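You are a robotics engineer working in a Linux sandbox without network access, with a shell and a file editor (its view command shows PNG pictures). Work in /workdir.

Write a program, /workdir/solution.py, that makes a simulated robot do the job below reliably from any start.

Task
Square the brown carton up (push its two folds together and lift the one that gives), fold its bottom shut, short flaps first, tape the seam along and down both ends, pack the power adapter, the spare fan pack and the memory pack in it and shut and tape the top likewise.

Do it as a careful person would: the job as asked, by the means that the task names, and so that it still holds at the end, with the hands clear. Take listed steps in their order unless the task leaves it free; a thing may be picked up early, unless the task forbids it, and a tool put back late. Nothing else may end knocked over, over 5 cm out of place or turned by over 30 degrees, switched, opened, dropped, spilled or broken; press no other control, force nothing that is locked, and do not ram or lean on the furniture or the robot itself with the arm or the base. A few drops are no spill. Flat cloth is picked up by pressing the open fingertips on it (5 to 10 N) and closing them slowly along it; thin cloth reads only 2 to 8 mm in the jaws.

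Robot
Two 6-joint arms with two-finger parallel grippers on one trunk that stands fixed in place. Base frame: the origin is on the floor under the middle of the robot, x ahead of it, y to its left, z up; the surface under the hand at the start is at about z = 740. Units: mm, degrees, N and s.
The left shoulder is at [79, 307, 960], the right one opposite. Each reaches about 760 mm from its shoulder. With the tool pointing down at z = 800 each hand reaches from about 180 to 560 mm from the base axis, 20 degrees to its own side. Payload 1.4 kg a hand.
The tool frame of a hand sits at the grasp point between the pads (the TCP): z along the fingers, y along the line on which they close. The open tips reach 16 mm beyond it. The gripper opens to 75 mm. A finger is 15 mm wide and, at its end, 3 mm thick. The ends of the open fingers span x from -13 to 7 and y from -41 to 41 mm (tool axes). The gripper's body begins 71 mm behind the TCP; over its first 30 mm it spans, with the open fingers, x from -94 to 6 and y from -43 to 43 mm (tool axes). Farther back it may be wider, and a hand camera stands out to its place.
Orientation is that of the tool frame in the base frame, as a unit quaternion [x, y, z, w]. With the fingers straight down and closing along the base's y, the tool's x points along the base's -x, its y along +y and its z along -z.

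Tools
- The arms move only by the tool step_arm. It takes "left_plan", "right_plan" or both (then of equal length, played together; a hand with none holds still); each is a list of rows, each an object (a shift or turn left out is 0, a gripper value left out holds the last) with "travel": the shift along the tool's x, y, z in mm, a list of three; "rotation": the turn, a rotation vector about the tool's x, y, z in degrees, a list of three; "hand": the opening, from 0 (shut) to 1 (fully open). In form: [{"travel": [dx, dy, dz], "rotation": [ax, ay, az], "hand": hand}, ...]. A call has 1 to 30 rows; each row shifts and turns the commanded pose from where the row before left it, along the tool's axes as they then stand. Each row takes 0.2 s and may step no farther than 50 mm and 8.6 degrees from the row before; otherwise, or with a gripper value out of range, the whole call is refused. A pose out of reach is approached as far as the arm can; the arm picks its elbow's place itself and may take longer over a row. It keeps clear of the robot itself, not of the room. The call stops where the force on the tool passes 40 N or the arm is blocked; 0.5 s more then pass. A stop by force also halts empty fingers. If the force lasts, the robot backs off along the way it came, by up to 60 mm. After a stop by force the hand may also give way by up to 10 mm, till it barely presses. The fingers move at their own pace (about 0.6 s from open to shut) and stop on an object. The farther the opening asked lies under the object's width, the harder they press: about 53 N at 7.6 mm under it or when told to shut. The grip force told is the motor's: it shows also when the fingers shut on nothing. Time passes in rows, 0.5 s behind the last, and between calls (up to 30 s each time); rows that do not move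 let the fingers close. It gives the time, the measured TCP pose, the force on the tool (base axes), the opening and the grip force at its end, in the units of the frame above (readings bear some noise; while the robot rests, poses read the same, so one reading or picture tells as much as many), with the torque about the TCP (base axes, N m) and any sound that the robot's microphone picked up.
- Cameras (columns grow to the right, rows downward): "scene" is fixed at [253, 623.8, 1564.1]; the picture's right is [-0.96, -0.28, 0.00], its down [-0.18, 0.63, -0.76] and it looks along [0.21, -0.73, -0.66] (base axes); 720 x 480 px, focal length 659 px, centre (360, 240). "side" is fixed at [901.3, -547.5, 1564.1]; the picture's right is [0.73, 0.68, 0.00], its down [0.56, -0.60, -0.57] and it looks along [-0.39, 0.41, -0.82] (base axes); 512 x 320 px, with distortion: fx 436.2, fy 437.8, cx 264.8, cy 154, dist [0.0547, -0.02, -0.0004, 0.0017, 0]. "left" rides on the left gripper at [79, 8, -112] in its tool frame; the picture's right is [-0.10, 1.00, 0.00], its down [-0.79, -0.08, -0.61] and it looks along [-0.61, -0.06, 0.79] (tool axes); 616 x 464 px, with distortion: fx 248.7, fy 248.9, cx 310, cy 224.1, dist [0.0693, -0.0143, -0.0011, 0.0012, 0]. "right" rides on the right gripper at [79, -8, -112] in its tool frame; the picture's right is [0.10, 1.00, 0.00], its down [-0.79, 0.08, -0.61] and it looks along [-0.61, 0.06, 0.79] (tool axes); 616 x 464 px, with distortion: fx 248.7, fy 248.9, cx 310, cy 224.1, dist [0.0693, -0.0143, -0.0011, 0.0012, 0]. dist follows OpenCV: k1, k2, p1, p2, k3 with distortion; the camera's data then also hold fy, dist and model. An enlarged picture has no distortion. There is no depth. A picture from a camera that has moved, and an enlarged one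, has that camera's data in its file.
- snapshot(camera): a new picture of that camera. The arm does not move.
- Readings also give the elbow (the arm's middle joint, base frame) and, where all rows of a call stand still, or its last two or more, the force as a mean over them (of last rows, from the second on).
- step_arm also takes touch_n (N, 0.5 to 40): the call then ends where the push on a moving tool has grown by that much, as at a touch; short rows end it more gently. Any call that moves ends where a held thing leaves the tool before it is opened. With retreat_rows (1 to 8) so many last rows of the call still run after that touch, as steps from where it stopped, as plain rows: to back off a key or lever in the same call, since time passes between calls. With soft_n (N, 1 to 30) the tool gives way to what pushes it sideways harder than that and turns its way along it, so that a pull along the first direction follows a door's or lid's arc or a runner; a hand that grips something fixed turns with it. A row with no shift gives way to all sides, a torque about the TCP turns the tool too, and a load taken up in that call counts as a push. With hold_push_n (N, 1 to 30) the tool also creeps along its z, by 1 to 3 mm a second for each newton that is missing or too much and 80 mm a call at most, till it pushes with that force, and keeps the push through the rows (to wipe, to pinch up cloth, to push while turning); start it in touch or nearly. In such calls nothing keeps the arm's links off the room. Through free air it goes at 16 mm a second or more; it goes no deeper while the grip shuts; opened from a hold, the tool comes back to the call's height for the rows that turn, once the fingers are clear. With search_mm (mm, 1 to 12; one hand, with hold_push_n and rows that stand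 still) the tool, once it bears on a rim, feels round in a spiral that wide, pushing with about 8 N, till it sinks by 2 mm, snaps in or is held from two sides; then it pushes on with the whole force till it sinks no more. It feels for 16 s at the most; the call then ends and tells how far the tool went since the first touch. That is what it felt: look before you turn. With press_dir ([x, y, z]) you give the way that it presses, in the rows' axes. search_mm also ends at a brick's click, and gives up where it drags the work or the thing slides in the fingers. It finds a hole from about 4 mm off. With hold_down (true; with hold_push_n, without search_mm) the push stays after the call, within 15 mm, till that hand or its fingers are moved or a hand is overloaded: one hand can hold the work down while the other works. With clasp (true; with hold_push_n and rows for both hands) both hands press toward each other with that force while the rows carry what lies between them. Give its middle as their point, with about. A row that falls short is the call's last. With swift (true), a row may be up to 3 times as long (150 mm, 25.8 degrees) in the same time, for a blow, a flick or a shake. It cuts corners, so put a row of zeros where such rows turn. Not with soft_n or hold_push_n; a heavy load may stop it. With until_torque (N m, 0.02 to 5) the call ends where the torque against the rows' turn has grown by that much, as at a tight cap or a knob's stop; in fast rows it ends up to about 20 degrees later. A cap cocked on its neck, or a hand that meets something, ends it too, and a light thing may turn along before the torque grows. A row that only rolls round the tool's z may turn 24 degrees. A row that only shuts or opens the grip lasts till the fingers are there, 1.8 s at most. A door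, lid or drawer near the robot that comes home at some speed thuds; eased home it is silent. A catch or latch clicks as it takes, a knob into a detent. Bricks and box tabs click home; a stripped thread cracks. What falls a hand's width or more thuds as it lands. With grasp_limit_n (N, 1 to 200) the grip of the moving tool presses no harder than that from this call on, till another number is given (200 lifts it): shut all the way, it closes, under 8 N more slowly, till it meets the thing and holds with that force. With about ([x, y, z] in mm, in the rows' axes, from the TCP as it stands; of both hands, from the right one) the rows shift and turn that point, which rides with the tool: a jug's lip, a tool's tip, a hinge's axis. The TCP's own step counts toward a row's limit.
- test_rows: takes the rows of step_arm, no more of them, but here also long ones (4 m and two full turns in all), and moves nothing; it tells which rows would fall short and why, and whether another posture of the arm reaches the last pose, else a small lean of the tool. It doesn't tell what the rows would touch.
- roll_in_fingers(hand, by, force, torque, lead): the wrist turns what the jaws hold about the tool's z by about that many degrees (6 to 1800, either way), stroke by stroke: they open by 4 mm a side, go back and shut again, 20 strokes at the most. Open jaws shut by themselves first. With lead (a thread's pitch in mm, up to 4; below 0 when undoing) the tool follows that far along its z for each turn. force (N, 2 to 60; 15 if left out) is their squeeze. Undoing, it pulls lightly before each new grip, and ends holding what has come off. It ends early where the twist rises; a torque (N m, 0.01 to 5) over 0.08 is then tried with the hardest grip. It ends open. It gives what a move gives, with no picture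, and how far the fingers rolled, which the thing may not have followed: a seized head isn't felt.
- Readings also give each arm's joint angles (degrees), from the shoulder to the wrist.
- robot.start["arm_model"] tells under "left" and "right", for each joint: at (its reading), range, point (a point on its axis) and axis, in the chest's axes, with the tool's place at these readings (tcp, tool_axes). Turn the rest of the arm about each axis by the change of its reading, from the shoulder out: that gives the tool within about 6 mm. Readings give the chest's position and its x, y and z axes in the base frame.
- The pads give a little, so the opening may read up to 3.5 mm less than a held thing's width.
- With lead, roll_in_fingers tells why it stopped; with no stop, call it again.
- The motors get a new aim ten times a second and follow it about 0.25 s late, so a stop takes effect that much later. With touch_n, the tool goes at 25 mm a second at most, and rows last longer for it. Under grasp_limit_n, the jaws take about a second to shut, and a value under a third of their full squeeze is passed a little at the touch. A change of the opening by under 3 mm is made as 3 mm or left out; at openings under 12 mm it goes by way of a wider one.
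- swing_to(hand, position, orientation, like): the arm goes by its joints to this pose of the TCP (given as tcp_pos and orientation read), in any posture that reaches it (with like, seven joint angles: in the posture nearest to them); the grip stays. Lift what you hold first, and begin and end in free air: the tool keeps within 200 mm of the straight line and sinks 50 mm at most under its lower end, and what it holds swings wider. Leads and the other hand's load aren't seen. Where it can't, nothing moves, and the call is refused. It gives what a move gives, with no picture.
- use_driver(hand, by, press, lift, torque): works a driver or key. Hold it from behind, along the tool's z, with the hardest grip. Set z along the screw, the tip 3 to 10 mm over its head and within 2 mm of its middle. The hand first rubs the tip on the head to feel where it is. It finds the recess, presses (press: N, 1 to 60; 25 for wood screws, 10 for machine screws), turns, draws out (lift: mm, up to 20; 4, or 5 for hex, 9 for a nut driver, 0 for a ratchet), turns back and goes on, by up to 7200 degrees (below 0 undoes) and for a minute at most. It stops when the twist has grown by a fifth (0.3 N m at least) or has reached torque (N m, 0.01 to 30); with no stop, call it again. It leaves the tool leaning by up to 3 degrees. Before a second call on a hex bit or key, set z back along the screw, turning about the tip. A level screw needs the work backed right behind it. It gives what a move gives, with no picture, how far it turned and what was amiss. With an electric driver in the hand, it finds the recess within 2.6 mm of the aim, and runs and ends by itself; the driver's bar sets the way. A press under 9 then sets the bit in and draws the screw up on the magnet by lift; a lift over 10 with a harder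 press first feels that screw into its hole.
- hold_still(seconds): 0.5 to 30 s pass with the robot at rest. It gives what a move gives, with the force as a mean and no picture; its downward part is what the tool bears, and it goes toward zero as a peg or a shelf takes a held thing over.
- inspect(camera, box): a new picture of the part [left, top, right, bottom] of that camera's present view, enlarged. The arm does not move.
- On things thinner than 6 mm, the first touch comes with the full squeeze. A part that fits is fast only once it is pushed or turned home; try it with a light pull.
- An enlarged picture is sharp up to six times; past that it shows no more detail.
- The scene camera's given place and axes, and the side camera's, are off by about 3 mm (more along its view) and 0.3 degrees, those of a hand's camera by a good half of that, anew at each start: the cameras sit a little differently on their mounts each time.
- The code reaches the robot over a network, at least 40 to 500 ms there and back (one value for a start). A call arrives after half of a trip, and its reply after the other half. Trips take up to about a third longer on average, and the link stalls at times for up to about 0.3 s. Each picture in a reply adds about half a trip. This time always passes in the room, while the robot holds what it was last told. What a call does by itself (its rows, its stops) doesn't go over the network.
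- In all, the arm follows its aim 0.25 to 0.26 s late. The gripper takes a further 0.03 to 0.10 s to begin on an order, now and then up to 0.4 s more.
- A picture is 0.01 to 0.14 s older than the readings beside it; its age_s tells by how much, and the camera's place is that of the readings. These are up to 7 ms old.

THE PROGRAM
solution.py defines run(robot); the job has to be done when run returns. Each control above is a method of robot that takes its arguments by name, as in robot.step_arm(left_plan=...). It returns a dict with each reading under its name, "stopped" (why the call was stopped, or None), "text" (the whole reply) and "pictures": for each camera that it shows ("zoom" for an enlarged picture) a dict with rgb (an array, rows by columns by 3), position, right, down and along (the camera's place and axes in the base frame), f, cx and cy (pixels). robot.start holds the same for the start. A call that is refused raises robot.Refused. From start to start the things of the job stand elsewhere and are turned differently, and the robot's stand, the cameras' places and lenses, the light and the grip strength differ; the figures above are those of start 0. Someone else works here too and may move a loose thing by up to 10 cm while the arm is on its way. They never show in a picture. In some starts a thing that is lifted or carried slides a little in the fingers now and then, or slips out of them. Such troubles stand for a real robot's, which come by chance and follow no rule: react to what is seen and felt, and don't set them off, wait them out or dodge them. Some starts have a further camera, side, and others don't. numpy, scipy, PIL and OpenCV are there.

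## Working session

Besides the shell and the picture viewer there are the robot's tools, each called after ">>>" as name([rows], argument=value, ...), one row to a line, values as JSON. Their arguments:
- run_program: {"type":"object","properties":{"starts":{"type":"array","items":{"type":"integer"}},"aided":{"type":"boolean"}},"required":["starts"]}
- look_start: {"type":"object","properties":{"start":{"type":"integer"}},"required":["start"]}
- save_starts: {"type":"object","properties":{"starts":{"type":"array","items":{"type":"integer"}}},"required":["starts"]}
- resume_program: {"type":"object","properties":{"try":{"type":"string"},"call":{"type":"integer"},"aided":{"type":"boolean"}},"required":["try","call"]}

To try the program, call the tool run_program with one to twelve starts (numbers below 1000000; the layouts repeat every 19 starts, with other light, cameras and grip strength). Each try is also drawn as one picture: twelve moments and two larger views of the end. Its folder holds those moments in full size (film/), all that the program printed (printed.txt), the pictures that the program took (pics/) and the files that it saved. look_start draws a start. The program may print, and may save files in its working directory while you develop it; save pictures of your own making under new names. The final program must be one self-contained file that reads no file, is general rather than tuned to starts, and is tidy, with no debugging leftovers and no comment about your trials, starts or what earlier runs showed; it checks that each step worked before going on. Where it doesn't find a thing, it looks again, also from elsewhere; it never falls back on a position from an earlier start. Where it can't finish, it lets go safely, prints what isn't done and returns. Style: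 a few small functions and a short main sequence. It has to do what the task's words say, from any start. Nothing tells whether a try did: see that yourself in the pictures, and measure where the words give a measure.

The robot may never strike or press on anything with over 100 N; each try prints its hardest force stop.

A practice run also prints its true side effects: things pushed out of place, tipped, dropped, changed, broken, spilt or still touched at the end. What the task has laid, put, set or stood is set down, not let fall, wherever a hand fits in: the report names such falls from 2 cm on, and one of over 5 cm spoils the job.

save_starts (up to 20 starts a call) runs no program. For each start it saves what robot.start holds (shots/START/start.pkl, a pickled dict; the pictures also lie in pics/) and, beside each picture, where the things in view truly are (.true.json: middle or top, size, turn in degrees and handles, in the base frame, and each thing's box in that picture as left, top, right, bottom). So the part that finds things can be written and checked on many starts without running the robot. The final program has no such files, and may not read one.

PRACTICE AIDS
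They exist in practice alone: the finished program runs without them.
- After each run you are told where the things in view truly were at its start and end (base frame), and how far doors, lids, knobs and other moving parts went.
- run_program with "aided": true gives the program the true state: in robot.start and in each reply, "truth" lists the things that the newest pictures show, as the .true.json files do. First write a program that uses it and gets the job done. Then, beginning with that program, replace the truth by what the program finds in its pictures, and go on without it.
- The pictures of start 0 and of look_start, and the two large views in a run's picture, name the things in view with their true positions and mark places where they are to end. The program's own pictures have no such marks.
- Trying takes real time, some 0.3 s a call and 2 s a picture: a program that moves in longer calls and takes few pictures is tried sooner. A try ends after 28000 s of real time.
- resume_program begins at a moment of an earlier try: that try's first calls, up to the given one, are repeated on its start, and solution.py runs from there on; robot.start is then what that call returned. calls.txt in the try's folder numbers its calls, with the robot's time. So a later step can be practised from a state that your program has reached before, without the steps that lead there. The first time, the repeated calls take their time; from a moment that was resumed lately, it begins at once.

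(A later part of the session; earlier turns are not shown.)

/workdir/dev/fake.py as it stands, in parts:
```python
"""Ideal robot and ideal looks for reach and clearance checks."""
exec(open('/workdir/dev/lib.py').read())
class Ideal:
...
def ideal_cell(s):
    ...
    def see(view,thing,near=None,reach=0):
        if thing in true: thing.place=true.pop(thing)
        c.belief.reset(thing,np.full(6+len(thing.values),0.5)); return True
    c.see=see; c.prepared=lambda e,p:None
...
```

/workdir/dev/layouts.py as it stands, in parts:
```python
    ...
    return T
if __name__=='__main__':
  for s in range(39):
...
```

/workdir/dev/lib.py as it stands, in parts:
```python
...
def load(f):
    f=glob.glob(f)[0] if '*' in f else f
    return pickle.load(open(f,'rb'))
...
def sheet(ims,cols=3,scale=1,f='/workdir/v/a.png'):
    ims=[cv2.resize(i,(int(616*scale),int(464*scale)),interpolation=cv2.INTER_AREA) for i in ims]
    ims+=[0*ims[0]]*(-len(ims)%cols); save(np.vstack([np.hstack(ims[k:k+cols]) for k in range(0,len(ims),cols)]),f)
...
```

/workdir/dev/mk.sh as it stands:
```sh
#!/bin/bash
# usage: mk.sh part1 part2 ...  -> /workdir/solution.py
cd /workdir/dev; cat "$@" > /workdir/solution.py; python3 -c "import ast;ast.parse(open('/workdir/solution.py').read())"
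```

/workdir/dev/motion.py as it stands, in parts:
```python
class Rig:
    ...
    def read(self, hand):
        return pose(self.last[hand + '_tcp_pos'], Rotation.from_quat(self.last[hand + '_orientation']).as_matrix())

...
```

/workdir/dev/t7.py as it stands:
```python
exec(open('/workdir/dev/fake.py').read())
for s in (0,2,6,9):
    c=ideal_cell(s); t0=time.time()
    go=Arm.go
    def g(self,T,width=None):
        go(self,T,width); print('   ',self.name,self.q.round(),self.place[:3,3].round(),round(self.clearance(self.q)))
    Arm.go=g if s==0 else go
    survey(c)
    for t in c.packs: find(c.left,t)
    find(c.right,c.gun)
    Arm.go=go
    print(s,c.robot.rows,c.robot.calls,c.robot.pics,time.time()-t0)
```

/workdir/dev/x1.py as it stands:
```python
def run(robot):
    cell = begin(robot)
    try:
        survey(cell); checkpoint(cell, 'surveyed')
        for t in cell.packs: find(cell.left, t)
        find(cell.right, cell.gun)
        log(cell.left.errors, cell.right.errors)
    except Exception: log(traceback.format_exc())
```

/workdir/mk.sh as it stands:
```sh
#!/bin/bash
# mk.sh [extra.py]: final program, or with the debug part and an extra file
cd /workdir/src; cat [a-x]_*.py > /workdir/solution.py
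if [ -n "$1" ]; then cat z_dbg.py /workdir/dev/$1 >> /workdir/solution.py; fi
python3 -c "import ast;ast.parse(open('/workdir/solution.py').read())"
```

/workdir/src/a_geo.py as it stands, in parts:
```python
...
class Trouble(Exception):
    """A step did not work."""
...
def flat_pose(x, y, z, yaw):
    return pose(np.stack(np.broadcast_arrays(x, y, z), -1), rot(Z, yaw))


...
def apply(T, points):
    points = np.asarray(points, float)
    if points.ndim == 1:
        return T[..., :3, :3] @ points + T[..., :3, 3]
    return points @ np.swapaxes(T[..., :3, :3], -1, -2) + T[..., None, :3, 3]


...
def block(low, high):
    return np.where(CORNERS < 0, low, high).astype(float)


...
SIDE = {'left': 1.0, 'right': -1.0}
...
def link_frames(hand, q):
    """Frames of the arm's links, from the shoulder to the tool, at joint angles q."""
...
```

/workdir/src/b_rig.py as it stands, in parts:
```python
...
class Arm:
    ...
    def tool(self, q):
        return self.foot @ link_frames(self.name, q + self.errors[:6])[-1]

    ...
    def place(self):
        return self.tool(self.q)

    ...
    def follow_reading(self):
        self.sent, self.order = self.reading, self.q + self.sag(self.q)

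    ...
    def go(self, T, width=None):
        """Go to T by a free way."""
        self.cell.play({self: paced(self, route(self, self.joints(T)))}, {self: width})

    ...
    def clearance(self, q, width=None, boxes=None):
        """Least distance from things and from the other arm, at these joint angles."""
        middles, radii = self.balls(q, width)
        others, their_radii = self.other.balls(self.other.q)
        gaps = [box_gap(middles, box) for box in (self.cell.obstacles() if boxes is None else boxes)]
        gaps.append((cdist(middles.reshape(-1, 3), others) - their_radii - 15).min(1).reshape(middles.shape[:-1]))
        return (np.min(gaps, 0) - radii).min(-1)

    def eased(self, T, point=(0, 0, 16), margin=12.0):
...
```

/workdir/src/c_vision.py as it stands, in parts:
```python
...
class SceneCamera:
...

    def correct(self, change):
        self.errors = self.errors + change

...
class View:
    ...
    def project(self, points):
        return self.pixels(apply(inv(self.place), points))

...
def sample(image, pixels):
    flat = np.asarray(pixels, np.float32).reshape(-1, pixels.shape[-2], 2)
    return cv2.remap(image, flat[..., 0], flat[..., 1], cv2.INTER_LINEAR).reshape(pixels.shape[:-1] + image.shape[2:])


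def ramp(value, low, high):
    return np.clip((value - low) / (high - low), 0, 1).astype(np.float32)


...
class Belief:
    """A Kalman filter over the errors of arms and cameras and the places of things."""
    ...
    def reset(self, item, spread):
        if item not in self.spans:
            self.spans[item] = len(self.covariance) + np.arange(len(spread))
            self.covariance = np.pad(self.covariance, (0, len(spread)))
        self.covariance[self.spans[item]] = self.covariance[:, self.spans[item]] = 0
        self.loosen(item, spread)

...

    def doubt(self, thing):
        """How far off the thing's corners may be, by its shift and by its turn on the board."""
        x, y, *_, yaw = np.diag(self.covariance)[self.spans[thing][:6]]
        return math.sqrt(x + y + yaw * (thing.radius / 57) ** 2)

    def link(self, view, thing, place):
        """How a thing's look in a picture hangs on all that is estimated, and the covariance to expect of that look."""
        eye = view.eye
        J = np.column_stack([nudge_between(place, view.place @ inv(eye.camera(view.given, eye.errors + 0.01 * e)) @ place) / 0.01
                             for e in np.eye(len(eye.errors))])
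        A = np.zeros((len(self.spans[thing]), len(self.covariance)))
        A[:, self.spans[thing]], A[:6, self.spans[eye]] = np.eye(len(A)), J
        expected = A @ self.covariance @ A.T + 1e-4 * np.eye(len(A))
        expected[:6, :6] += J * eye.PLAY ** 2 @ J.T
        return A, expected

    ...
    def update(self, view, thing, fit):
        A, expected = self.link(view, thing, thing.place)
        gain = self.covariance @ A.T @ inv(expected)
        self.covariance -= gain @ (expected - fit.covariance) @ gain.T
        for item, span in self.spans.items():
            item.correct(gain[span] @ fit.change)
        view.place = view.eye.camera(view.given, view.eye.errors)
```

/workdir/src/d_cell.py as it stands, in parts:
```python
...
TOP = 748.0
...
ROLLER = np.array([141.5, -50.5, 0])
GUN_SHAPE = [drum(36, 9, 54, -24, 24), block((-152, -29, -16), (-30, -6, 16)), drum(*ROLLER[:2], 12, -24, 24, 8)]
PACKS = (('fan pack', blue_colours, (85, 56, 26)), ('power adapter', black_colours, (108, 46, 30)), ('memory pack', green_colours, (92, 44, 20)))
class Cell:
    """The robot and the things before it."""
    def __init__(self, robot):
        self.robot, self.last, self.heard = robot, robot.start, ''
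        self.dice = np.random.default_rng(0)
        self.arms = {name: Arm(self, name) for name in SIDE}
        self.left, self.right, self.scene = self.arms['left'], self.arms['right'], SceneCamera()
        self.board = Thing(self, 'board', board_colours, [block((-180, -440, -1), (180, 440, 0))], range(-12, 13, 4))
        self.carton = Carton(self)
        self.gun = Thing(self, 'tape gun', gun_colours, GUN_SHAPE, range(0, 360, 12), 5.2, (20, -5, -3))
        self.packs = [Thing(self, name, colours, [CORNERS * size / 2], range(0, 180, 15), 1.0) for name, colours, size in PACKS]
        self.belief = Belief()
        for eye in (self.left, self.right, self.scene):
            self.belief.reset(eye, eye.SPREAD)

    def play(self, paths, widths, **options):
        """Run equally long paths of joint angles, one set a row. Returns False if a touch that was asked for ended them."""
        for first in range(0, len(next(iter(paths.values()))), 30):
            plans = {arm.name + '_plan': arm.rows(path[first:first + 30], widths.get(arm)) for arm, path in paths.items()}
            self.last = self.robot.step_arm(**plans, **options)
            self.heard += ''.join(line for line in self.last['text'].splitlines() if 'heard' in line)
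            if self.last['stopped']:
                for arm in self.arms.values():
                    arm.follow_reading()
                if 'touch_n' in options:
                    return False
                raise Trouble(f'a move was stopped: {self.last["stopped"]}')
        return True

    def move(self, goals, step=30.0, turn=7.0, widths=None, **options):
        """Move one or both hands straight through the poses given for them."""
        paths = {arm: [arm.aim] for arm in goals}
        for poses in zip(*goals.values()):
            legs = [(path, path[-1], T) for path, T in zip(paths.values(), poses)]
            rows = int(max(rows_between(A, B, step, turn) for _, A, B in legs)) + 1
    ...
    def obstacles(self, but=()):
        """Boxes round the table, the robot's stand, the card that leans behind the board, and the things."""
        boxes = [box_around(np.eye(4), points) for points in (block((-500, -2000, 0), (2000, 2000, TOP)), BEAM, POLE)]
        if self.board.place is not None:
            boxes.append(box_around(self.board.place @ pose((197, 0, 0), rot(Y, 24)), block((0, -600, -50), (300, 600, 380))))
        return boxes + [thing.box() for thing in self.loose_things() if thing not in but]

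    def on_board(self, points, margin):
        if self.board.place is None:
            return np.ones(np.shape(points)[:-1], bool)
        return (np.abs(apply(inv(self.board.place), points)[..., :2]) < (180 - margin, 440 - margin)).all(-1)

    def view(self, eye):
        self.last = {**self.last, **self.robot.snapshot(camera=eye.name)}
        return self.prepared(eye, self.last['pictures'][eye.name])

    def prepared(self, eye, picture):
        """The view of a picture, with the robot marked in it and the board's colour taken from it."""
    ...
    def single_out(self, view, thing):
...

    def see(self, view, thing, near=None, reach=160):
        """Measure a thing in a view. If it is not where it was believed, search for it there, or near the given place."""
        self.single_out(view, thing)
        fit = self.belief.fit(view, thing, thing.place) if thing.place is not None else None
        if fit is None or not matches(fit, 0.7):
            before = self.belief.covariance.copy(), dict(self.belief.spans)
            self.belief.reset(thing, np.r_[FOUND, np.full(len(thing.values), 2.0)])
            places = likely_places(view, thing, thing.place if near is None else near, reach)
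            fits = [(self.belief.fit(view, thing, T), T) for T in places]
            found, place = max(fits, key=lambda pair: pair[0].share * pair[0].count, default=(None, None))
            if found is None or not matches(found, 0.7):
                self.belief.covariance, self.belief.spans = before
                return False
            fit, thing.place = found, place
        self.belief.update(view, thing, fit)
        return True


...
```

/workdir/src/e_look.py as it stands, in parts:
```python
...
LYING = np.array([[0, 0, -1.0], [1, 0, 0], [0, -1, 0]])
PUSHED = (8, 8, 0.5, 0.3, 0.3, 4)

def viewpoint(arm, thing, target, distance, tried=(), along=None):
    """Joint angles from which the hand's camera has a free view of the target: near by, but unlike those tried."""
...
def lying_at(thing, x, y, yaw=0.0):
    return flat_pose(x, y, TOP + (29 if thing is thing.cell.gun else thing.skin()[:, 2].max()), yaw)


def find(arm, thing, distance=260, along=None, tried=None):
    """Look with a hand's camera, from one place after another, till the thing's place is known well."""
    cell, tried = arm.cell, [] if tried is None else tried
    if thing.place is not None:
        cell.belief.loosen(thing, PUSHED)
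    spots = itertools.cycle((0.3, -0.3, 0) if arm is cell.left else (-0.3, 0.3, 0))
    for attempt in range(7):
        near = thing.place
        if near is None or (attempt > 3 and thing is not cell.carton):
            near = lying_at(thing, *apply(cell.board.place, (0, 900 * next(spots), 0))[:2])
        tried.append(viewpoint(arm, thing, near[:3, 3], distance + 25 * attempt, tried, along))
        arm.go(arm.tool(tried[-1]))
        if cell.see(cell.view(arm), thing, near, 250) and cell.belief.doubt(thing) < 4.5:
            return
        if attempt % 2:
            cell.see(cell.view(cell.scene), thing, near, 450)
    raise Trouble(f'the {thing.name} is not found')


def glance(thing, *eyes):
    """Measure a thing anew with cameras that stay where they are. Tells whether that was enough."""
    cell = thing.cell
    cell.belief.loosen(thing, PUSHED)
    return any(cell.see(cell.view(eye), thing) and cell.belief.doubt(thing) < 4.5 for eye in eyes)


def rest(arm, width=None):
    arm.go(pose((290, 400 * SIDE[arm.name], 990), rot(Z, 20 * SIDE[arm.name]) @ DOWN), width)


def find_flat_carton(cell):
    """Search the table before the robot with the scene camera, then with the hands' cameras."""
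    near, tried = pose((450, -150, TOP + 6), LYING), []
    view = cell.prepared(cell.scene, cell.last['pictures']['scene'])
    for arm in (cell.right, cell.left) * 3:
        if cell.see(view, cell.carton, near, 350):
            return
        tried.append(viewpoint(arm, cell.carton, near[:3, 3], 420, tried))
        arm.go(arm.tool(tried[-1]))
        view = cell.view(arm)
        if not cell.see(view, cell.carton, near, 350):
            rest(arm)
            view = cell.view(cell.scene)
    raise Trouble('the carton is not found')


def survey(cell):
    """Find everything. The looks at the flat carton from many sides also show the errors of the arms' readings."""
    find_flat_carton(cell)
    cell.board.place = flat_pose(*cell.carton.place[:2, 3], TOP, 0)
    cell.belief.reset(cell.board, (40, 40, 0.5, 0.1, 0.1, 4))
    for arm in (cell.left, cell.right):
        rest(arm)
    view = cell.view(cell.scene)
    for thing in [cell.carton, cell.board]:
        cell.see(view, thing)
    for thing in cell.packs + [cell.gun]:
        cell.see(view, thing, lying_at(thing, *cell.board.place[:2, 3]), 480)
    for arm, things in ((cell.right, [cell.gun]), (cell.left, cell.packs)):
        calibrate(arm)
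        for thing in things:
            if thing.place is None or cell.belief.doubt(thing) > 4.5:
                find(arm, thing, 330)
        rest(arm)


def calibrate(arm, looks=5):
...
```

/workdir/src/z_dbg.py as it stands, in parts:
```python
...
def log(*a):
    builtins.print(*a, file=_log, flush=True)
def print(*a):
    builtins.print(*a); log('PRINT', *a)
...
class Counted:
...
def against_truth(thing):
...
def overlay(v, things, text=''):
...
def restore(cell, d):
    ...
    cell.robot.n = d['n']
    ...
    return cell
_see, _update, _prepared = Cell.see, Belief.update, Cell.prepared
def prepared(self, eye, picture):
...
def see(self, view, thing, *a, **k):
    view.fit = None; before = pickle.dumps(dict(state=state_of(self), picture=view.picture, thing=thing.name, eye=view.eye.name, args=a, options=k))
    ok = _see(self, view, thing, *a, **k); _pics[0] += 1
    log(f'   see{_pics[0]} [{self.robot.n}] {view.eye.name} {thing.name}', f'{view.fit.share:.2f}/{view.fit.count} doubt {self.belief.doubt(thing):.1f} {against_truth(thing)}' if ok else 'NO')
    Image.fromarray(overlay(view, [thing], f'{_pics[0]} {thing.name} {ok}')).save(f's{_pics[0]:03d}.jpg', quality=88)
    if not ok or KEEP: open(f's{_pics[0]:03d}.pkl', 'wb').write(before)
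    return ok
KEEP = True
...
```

```bash
cd /workdir; python3 - <<'E'
s=open('src/b_rig.py').read()
s=s.replace('''        """Least distance from things and from the other arm, at these joint angles."""''','''        """Least distance from things, from the other arm and from its own upper arm, at these joint angles."""''')
s=s.replace('''        return (np.min(gaps, 0) - radii).min(-1)
''','''        upper = apply(link_frames(self.name, q)[0], [(0, 0, z) for z in range(-50, 151, 50)])
        gaps.append(np.linalg.norm(middles[..., None, :] - upper[..., None, :, :], axis=-1).min(-1) - 52)
        return (np.min(gaps, 0) - radii).min(-1)
''')
open('src/b_rig.py','w').write(s)
s=open('src/d_cell.py').read()
s=s.replace('''            if self.last['stopped']:
                for arm in self.arms.values():
                    arm.follow_reading()
                if 'touch_n' in options:
                    return False
                raise Trouble(f'a move was stopped: {self.last["stopped"]}')
''','''            short = [arm for arm in paths if f'{arm.name} hand out of reach' in self.last['text']]
            for arm in self.arms.values() if self.last['stopped'] else short:
                arm.follow_reading()
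            if self.last['stopped'] and 'touch_n' in options:
                return False
            if self.last['stopped'] or short:
                raise Trouble(f'a move was stopped: {self.last["stopped"] or "out of reach"}')
''')
s=s.replace('''        """Measure a thing in a view. If it is not where it was believed, search for it there, or near the given place."""''','''        """Measure a thing in a view, and search round about if it is not where it was believed.

        Returns how far off the thing may still be, as seen from that camera: without bound if it was not seen."""''')
s=s.replace("not matches(fit, 0.7)","not thing.matches(fit)").replace("not matches(found, 0.7)","not thing.matches(found)")
s=s.replace('''                return False
            fit, thing.place = found, place
        self.belief.update(view, thing, fit)
        return True


def matches(fit, share):
    return fit.share > share and fit.count > 22
''','''                return math.inf
            fit, thing.place = found, place
        self.belief.update(view, thing, fit)
        x, y, *_, yaw = np.diag(fit.covariance)[:6]
        return math.sqrt(x + y + yaw * (thing.radius / 57) ** 2)
''')
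open('src/d_cell.py','w').write(s)
s=open('src/c_vision.py').read()
a=s.index("    def doubt(self, thing):"); b=s.index("    def link(self, view")
s=s[:a]+s[b:]
s=s.replace('''    def correct(self, change):
        if self.place is not None:''','''    def matches(self, fit):
        return fit.share > (0.55 if self is self.cell.board else 0.7) and fit.count > 22

    def correct(self, change):
        if self.place is not None:''')
open('src/c_vision.py','w').write(s)
s=open('src/e_look.py').read()
s=s.replace("PUSHED = (8","SURE = 3.0\nPUSHED = (8")
s=s.replace("if cell.see(cell.view(arm), thing, near, 250) and cell.belief.doubt(thing) < 4.5:","if cell.see(cell.view(arm), thing, near, 250) < SURE:")
s=s.replace("any(cell.see(cell.view(eye), thing) and cell.belief.doubt(thing) < 4.5 for eye in eyes)","any(cell.see(cell.view(eye), thing) < SURE for eye in eyes)")
s=s.replace("        if cell.see(view, cell.carton, near, 350):","        if cell.see(view, cell.carton, near, 350) < 10:")
s=s.replace("if not cell.see(view, cell.carton, near, 350):","if cell.see(view, cell.carton, near, 350) > 10:")
a=s.index("def survey(cell):")
s=s[:a]+'''def calibrate(arm, looks=4):
    """Look at the flat carton from many sides, which shows the errors of the arm's readings."""
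    cell, tried, seen = arm.cell, [], 0
    while seen < looks:
        if len(tried) > 2 * looks:
            raise Trouble(f'the {arm.name} camera does not see the carton')
        tried.append(viewpoint(arm, cell.carton, cell.carton.place[:3, 3], 340, tried, (0.3, -0.3 * SIDE[arm.name], -1)))
        arm.go(arm.tool(tried[-1]))
        view = cell.view(arm)
        seen += cell.see(view, cell.carton) < SURE
        cell.see(view, cell.board)


def survey(cell):
    find_flat_carton(cell)
    cell.board.place = flat_pose(*cell.carton.place[:2, 3], TOP, 0)
    cell.belief.reset(cell.board, (40, 40, 0.5, 0.1, 0.1, 4))
    for arm in (cell.left, cell.right):
        rest(arm)
    view = cell.view(cell.scene)
    cell.see(view, cell.board)
    for thing in cell.packs + [cell.gun]:
        cell.see(view, thing, lying_at(thing, *cell.board.place[:2, 3]), 480)
    for arm, things in ((cell.right, [cell.gun]), (cell.left, cell.packs)):
        calibrate(arm)
        for thing in things:
            find(arm, thing, 300)
        rest(arm)
'''
open('src/e_look.py','w').write(s)
s=open('src/z_dbg.py').read()
s=s.replace("doubt {self.belief.doubt(thing):.1f} {against_truth(thing)}' if ok else 'NO')","doubt {ok:.1f} {against_truth(thing)}' if ok < 1e9 else 'NO')").replace("{thing.name} {ok}'","{thing.name} {ok:.1f}'").replace("if not ok or KEEP","if ok > 1e9 or KEEP")
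open('src/z_dbg.py','w').write(s)
s=open('dev/fake.py').read()
s=s.replace("0.5)); return True","0.5)); return 1.0")
open('dev/fake.py','w').write(s)
E
cat > dev/replay.py <<'E'
"""replay.py RUN n1 n2 ...: redo logged looks offline"""
import sys,os
exec(open('/workdir/dev/lib.py').read())
os.chdir('/tmp'); _ov=overlay
src=open('/workdir/src/z_dbg.py').read(); exec(src[:src.index('_see, _update')]); print=builtins.print
def replay(f,verbose=True):
    d=load(f); st=d['state']; c=Cell(Counted(type('R',(),dict(start=st['cell']['last'],Refused=None)))); restore(c,st)
    t={i.name:i for i in [c.board,c.carton,c.gun]+c.packs}[d['thing']]; eye=c.scene if d['eye']=='scene' else c.arms[d['eye']]
    v=c.prepared(eye,d['picture']); fits=[]; F=Belief.fit
    def fit(self,view,thing,place):
        r=F(self,view,thing,place); fits.append((r,place)); return r
    Belief.fit=fit; r=c.see(v,t,*d['args'],**d['options']); Belief.fit=F
    if verbose: print(f[-8:-4],t.name,[(round(a.share,2),a.count) for a,_ in fits],round(r,1),against_truth(t))
    if r>1e9 and fits:
        a,p=max(fits,key=lambda p:p[0].share*p[0].count); t.place=p; t.correct(a.change)
    return c,v,t,r
if __name__=='__main__':
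    ims=[]
    for n in sys.argv[2:]:
        c,v,t,r=replay(glob.glob(f'/workdir/runs/{sys.argv[1]}*/s{int(n):03d}.pkl')[0])
        ims+=[overlay(v,[t],n),np.uint8(255*t.colours(v)[0]*(0.5+0.5*v.free))[...,None].repeat(3,2)]
    sheet(ims,4 if len(ims)>2 else 2,0.75 if len(ims)>2 else 1.2)
E
cd dev; python3 replay.py 058 3 5 9 11; python3 t7.py | tail -4
```

```text
s003 board [(np.float64(0.29), 63), (np.float64(0.26), 52), (np.float64(0.15), 29), (np.float64(0.26), 52), (np.float64(0.13), 24)] inf at [504.0, -280.0, 744.0] tilt 0 err [-26.9 -10.2   4. ] 0.0
s005 power adapter [(np.float64(0.62), 32), (np.float64(0.26), 14), (np.float64(0.52), 21), (np.float64(0.15), 7)] inf unknown
s009 board [(np.float64(0.41), 56)] inf at [504.0, -280.0, 744.0] tilt 0 err [-26.9 -10.2   4. ] 0.0
s011 board [(0.0, 0)] inf at [504.0, -280.0, 744.0] tilt 0 err [-26.9 -10.2   4. ] 0.0
0 219 20 17 1.2713017463684082
2 289 21 17 1.4059317111968994
6 297 23 17 1.2866709232330322
9 248 21 17 1.1899206638336182
```

View /workdir/v/a.png

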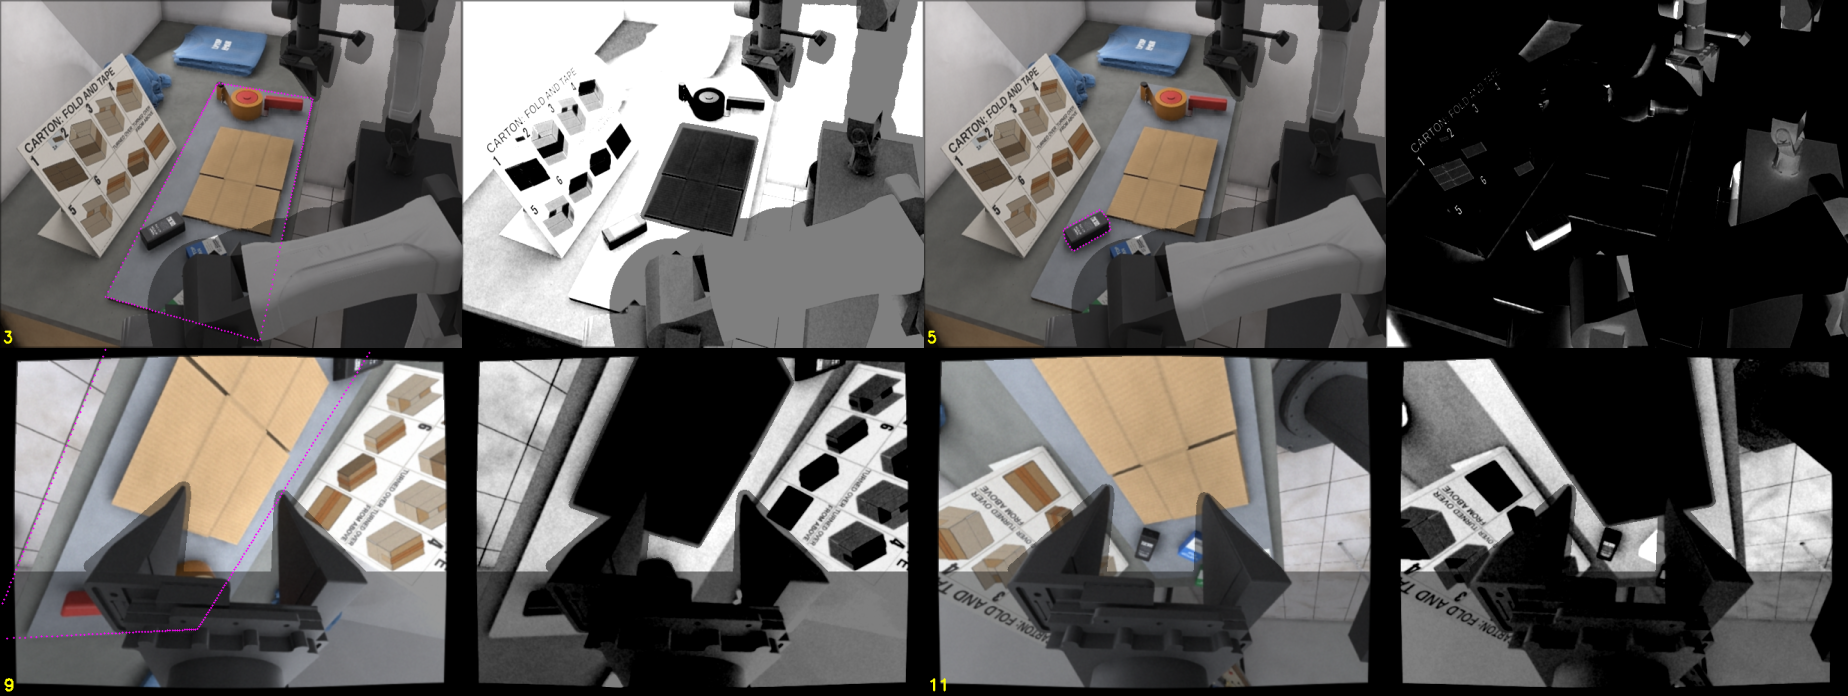

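```bash
cd /workdir/dev; python3 - <<'E'
import sys; sys.argv=['x']; __name__='lib'
exec(open('replay.py').read())
c,v,t,r=replay('/workdir/runs/058_start0/s003.pkl'); print(v.ground, v.rgb[390,200], v.rgb[300,290],v.rgb[200,330], np.median(v.rgb,(0,1)))
st=load('/workdir/shots/0/start.pkl'); v=c.prepared(c.scene,st['pictures']['scene']); c.single_out(v,c.board); print(v.ground, v.rgb[390,200], v.rgb[300,290],v.rgb[200,330])
E
```

```text
s003 board [(np.float64(0.29), 63), (np.float64(0.26), 52), (np.float64(0.15), 29), (np.float64(0.26), 52), (np.float64(0.13), 24)] inf at [504.0, -280.0, 744.0] tilt 0 err [-26.9 -10.2   4. ] 0.0
[105.5  90.5  83.3] [109.1 110.5 115.7] [64.8 64.  66.1] [164.6 145.7 127.1] [126.  123.4 117.1]
[106.5  93.1  87.7] [110.2 111.9 117. ] [63.1 63.  64.1] [162.4 144.9 125.8]
```

```bash
cd /workdir; python3 - <<'E'
s=open('src/d_cell.py').read()
a=s.index("        if self.board.place is not None:\n            spots"); b=s.index("    def see(self")
s=s[:a]+'''        if self.board.place is not None:
            spots = np.stack(np.meshgrid(np.arange(-160, 161, 16), np.arange(-420, 421, 20), 0), -1)[:, :, 0]
            pixels = view.project(apply(self.board.place, spots))
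            colours = sample(view.rgb, pixels)[sample(view.free, pixels) > 0.99]
            if len(colours) > 10:
                view.ground = commonest(colours)

'''+s[b:]
s=s.replace("[block((-180, -440, -1), (180, 440, 0))]","BOARD_SHAPE")
s=s.replace("GUN_SHAPE = ","BOARD_SHAPE = [block((-180, y, -1), (180, y + 220, 0)) for y in (-440, -220, 0, 220)]\nGUN_SHAPE = ")
open('src/d_cell.py','w').write(s)
s=open('src/c_vision.py').read()
s=s.replace('''def ramp(value''','''def commonest(colours):
    logs = np.log(colours + 8)
    logs -= 0.8 * logs.mean(1, keepdims=True)
    alike = cdist(logs, logs) < 0.06
    return np.median(colours[alike[alike.sum(1).argmax()]], 0)


def ramp(value''')
open('src/c_vision.py','w').write(s)
E
cd dev; python3 replay.py 058 3 5 9 11 | sed 's/np.float64//g'; cd ..; ./mk.sh x1.py
```

```text
s003 board [((0.9), 186)] 2.1 at [504.0, -280.0, 744.0] tilt 0 err [ 2.4 -7.6  4. ] 0.5
s005 power adapter [((0.9), 47), ((0.77), 40), ((0.3), 14), ((0.31), 14)] 4.6 at [619.0, -30.0, 763.0] tilt 0 err [ 1.3 -6.8 -0. ] 2.7
s009 board [((0.5), 85)] inf at [504.0, -280.0, 744.0] tilt 0 err [-26.9 -10.2   4. ] 0.0
s011 board [((0.97), 165)] 40.2 at [504.0, -280.0, 744.0] tilt 0 err [  2.5 -10.1   4. ] 0.3
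```

```bash
cd /workdir; cat dev/e24.py | sed -n 4,24p; cut -c1-210 runs/042_start15/log.txt | head -12; cut -c1-200 runs/037_start15/log.txt | tail -42 | awk 'NR%2==0'
```

```text
def tape(g, C, H, s, F=5, gap=0, nose=None, pull=0):
    p, d = on_path(s, gap)
    t = np.array([-d[2], 0, d[0]])
    return gun_cmd(C @ gun_at(p, nose or nose_at(s), 180), H, C[:3, :3] @ (F * d + pull * t))
def tshow(g, C, H, tag):
    G = inv(C) @ g.read('right') @ inv(H)
    cshow(g, f'{tag} roller {apply(G, ROLLER)} nose {math.degrees(math.atan2(-G[2, 0], G[2, 1])):.0f} Fc {C[:3, :3].T @ g.force("right")}')
    x = [l for l in g.last['text'].split('\n') if not l.startswith(('time', 'left_', 'right_', 'chest', 'left j', 'right j', 'taken', 'stops so'))]
    if x: print('     ', x)
def go(robot):
    g, s = begin(robot, ('041', 'ready')); H = s['H']
    C = cshow(g)
    RL = aim((-1, 0, -1.2), (0, 0, -1)); O = (0, 0, 16)
    g.move(left=[press('left', C, RL, (45, -6, 66), (0, 0, -6), O)], right=tape(g, C, H, -175, 0, 25), grips={'left': 42}, step=8, turn=3); cshow(g)
    g.move(left=[press('left', C, RL, (60, -4, 47.5), (0, 0, -17), O)], step=6); C = cshow(g)
    checkpoint(g, 'held', H=H, C=C)
    for s, F, gap in ((-175, 0, 10), (-175, 5, 0), (-150, 5, 0), (-130, 5, 0), (-113, 8, 0), (-80, 10, 0), (-40, 10, 0)):
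        g.move(right=tape(g, C, H, s, F, gap), step=5, turn=3); tshow(g, C, H, s)
        if s in (-130, -40) or F == 5 and s == -175: zoom(g, 'scene', apply(C, (-100, 0, 50)), 160); zoom(g, 'side', apply(C, (-100, 0, 50)), 160)
    checkpoint(g, 'mid', H=H, C=C)
    print(list(truth(g)))
 [ 402. -150.  869.] y128 t0 w90 bb=63 fb=68 lb=90 rb=88 F [0. 0. 1.] [-0.  0. -3.]
 [ 401. -151.  869.] y128 t0 w90 bb=75 fb=79 lb=90 rb=89 F [-1.  1.  6.] [-1.  1. -4.]
stopped stopped in row 17 (left hand): the arm was blocked (hand on something outside); the commanded pose is now the measured one
 [ 401. -151.  869.] y128 t0 w90 bb=75 fb=79 lb=90 rb=89 F [1. 0. 4.] [-1. -0. -3.]
CHECKPOINT held 125
-175 roller [-152.1  -15.2   25.4] nose 92 Fc [-3.3 -1.4 -3.3] [ 401. -151.  869.] y128 t0 w90 bb=75 fb=79 lb=90 rb=89 F [-0.  0.  3.] [ 3. -2. -3.]
-175 roller [-109.4  -10.2   22.1] nose 97 Fc [-5.7 -0.8 -2.2] [ 394. -140.  869.] y131 t0 w90 bb=74 fb=78 lb=90 rb=89 F [0. 0. 3.] [ 4. -4. -2.]
-150 roller [-108.    -8.    42.9] nose 97 Fc [-2.4  0.1 -4.2] [ 394. -139.  869.] y131 t0 w90 bb=74 fb=78 lb=90 rb=89 F [-1.  2.  4.] [ 1. -2. -4.]
-130 roller [-98.4  -2.8  54.9] nose 95 Fc [-4.2 -3.2 -5.3] [ 392. -137.  871.] y131 t1 w90 bb=73 fb=77 lb=90 rb=89 F [0. 1. 4.] [ 5. -1. -5.]
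-113 roller [-110.3   24.4   26.1] nose 81 Fc [-2.6 -0.7 -3.9] [ 391. -139.  869.] y130 t0 w89 bb=72 fb=76 lb=90 rb=89 F [-1.  0.  3.] [ 2. -2. -4.]
-80 roller [-95.9  47.7  14.2] nose 69 Fc [-4.7  0.5 -3.3] [ 379. -134.  869.] y126 t0 w91 bb=70 fb=78 lb=90 rb=89 F [0. 0. 3.] [ 2. -4. -3.]
['right hand out of reach, approached as far as the arm can: row 16 (row 16: the arm would meet the other arm; short by 4.0 mm and 1.0 degrees)']
 [ 401. -147.  869.] y128 t0 w89 bb=-4 fb=0 lb=34 rb=42 F [ 0. -0.  1.] [-2. -1. -1.]
 [ 401. -147.  869.] y128 t0 w89 bb=-4 fb=0 lb=127 rb=42 F [-0. -0.  0.] [1. 0. 4.]
8.6 [ 401. -146.  869.] y128 t0 w89 bb=-4 fb=0 lb=172 rb=42 F [ 0. -1.  0.] [1. 0. 3.]
 [ 400. -144.  869.] y128 t0 w88 bb=-4 fb=0 lb=91 rb=42 F [-0.  0.  0.] [1. 3. 2.]
CHECKPOINT creased 81
(15, [58.0, 75.0, 108.0]) [ 402. -143.  869.] y128 t0 w88 bb=-4 fb=12 lb=91 rb=96 F [-4.  1. 11.] [ 1. -1.  3.]
(45, [57.0, 48.0, 98.0]) [ 404. -141.  869.] y128 t0 w88 bb=-4 bt=4 fb=35 lb=90 rb=96 F [-4.  2.  7.] [ 1. -0.  3.]
(75, [56.0, 23.0, 59.0]) [ 403. -142.  869.] y128 t0 w88 bb=-4 bt=3 fb=78 lb=90 rb=96 F [-0. -2.  6.] [1. 0. 3.]
right off [ 402. -143.  869.] y128 t0 w88 bb=-4 fb=90 lb=90 rb=90 F [-0. -0.  7.] [2. 1. 1.]
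again [ 403. -142.  869.] y128 t0 w87 bb=-4 fb=90 lb=90 rb=90 F [-0.  0.  8.] [1. 1. 1.]
again [ 403. -142.  869.] y128 t0 w87 bb=-4 fb=90 lb=90 rb=90 F [ 1. -0.  8.] [ 0. -0. -0.]
released [ 403. -142.  869.] y128 t0 w87 bb=-4 fb=51 lb=90 rb=85 F [ 1. -1.  0.] [1. 0. 0.]
(0, [56.0, -94.0, 118.0]) [ 402. -143.  869.] y128 t0 w87 bb=-4 fb=51 lb=90 rb=85 F [-1.  2.  8.] [ 0. -1.  1.]
(30, [57.0, -74.0, 117.0]) [ 397. -148.  869.] y128 t0 w88 bb=11 bt=-4 fb=49 ft=5 lb=90 rb=85 F [2. 4. 9.] [0. 1. 1.]
(60, [60.0, -28.0, 72.0]) [ 401. -148.  869.] y128 t0 w90 bb=66 fb=54 ft=4 lb=90 rb=88 F [1. 1. 7.] [1. 0. 0.]
(90, [59.0, -37.0, 58.0]) [ 400. -149.  869.] y128 t0 w90 bb=76 fb=68 ft=5 lb=90 rb=89 F [2. 1. 8.] [ 1. -1.  0.]
CHECKPOINT long-1 107
```

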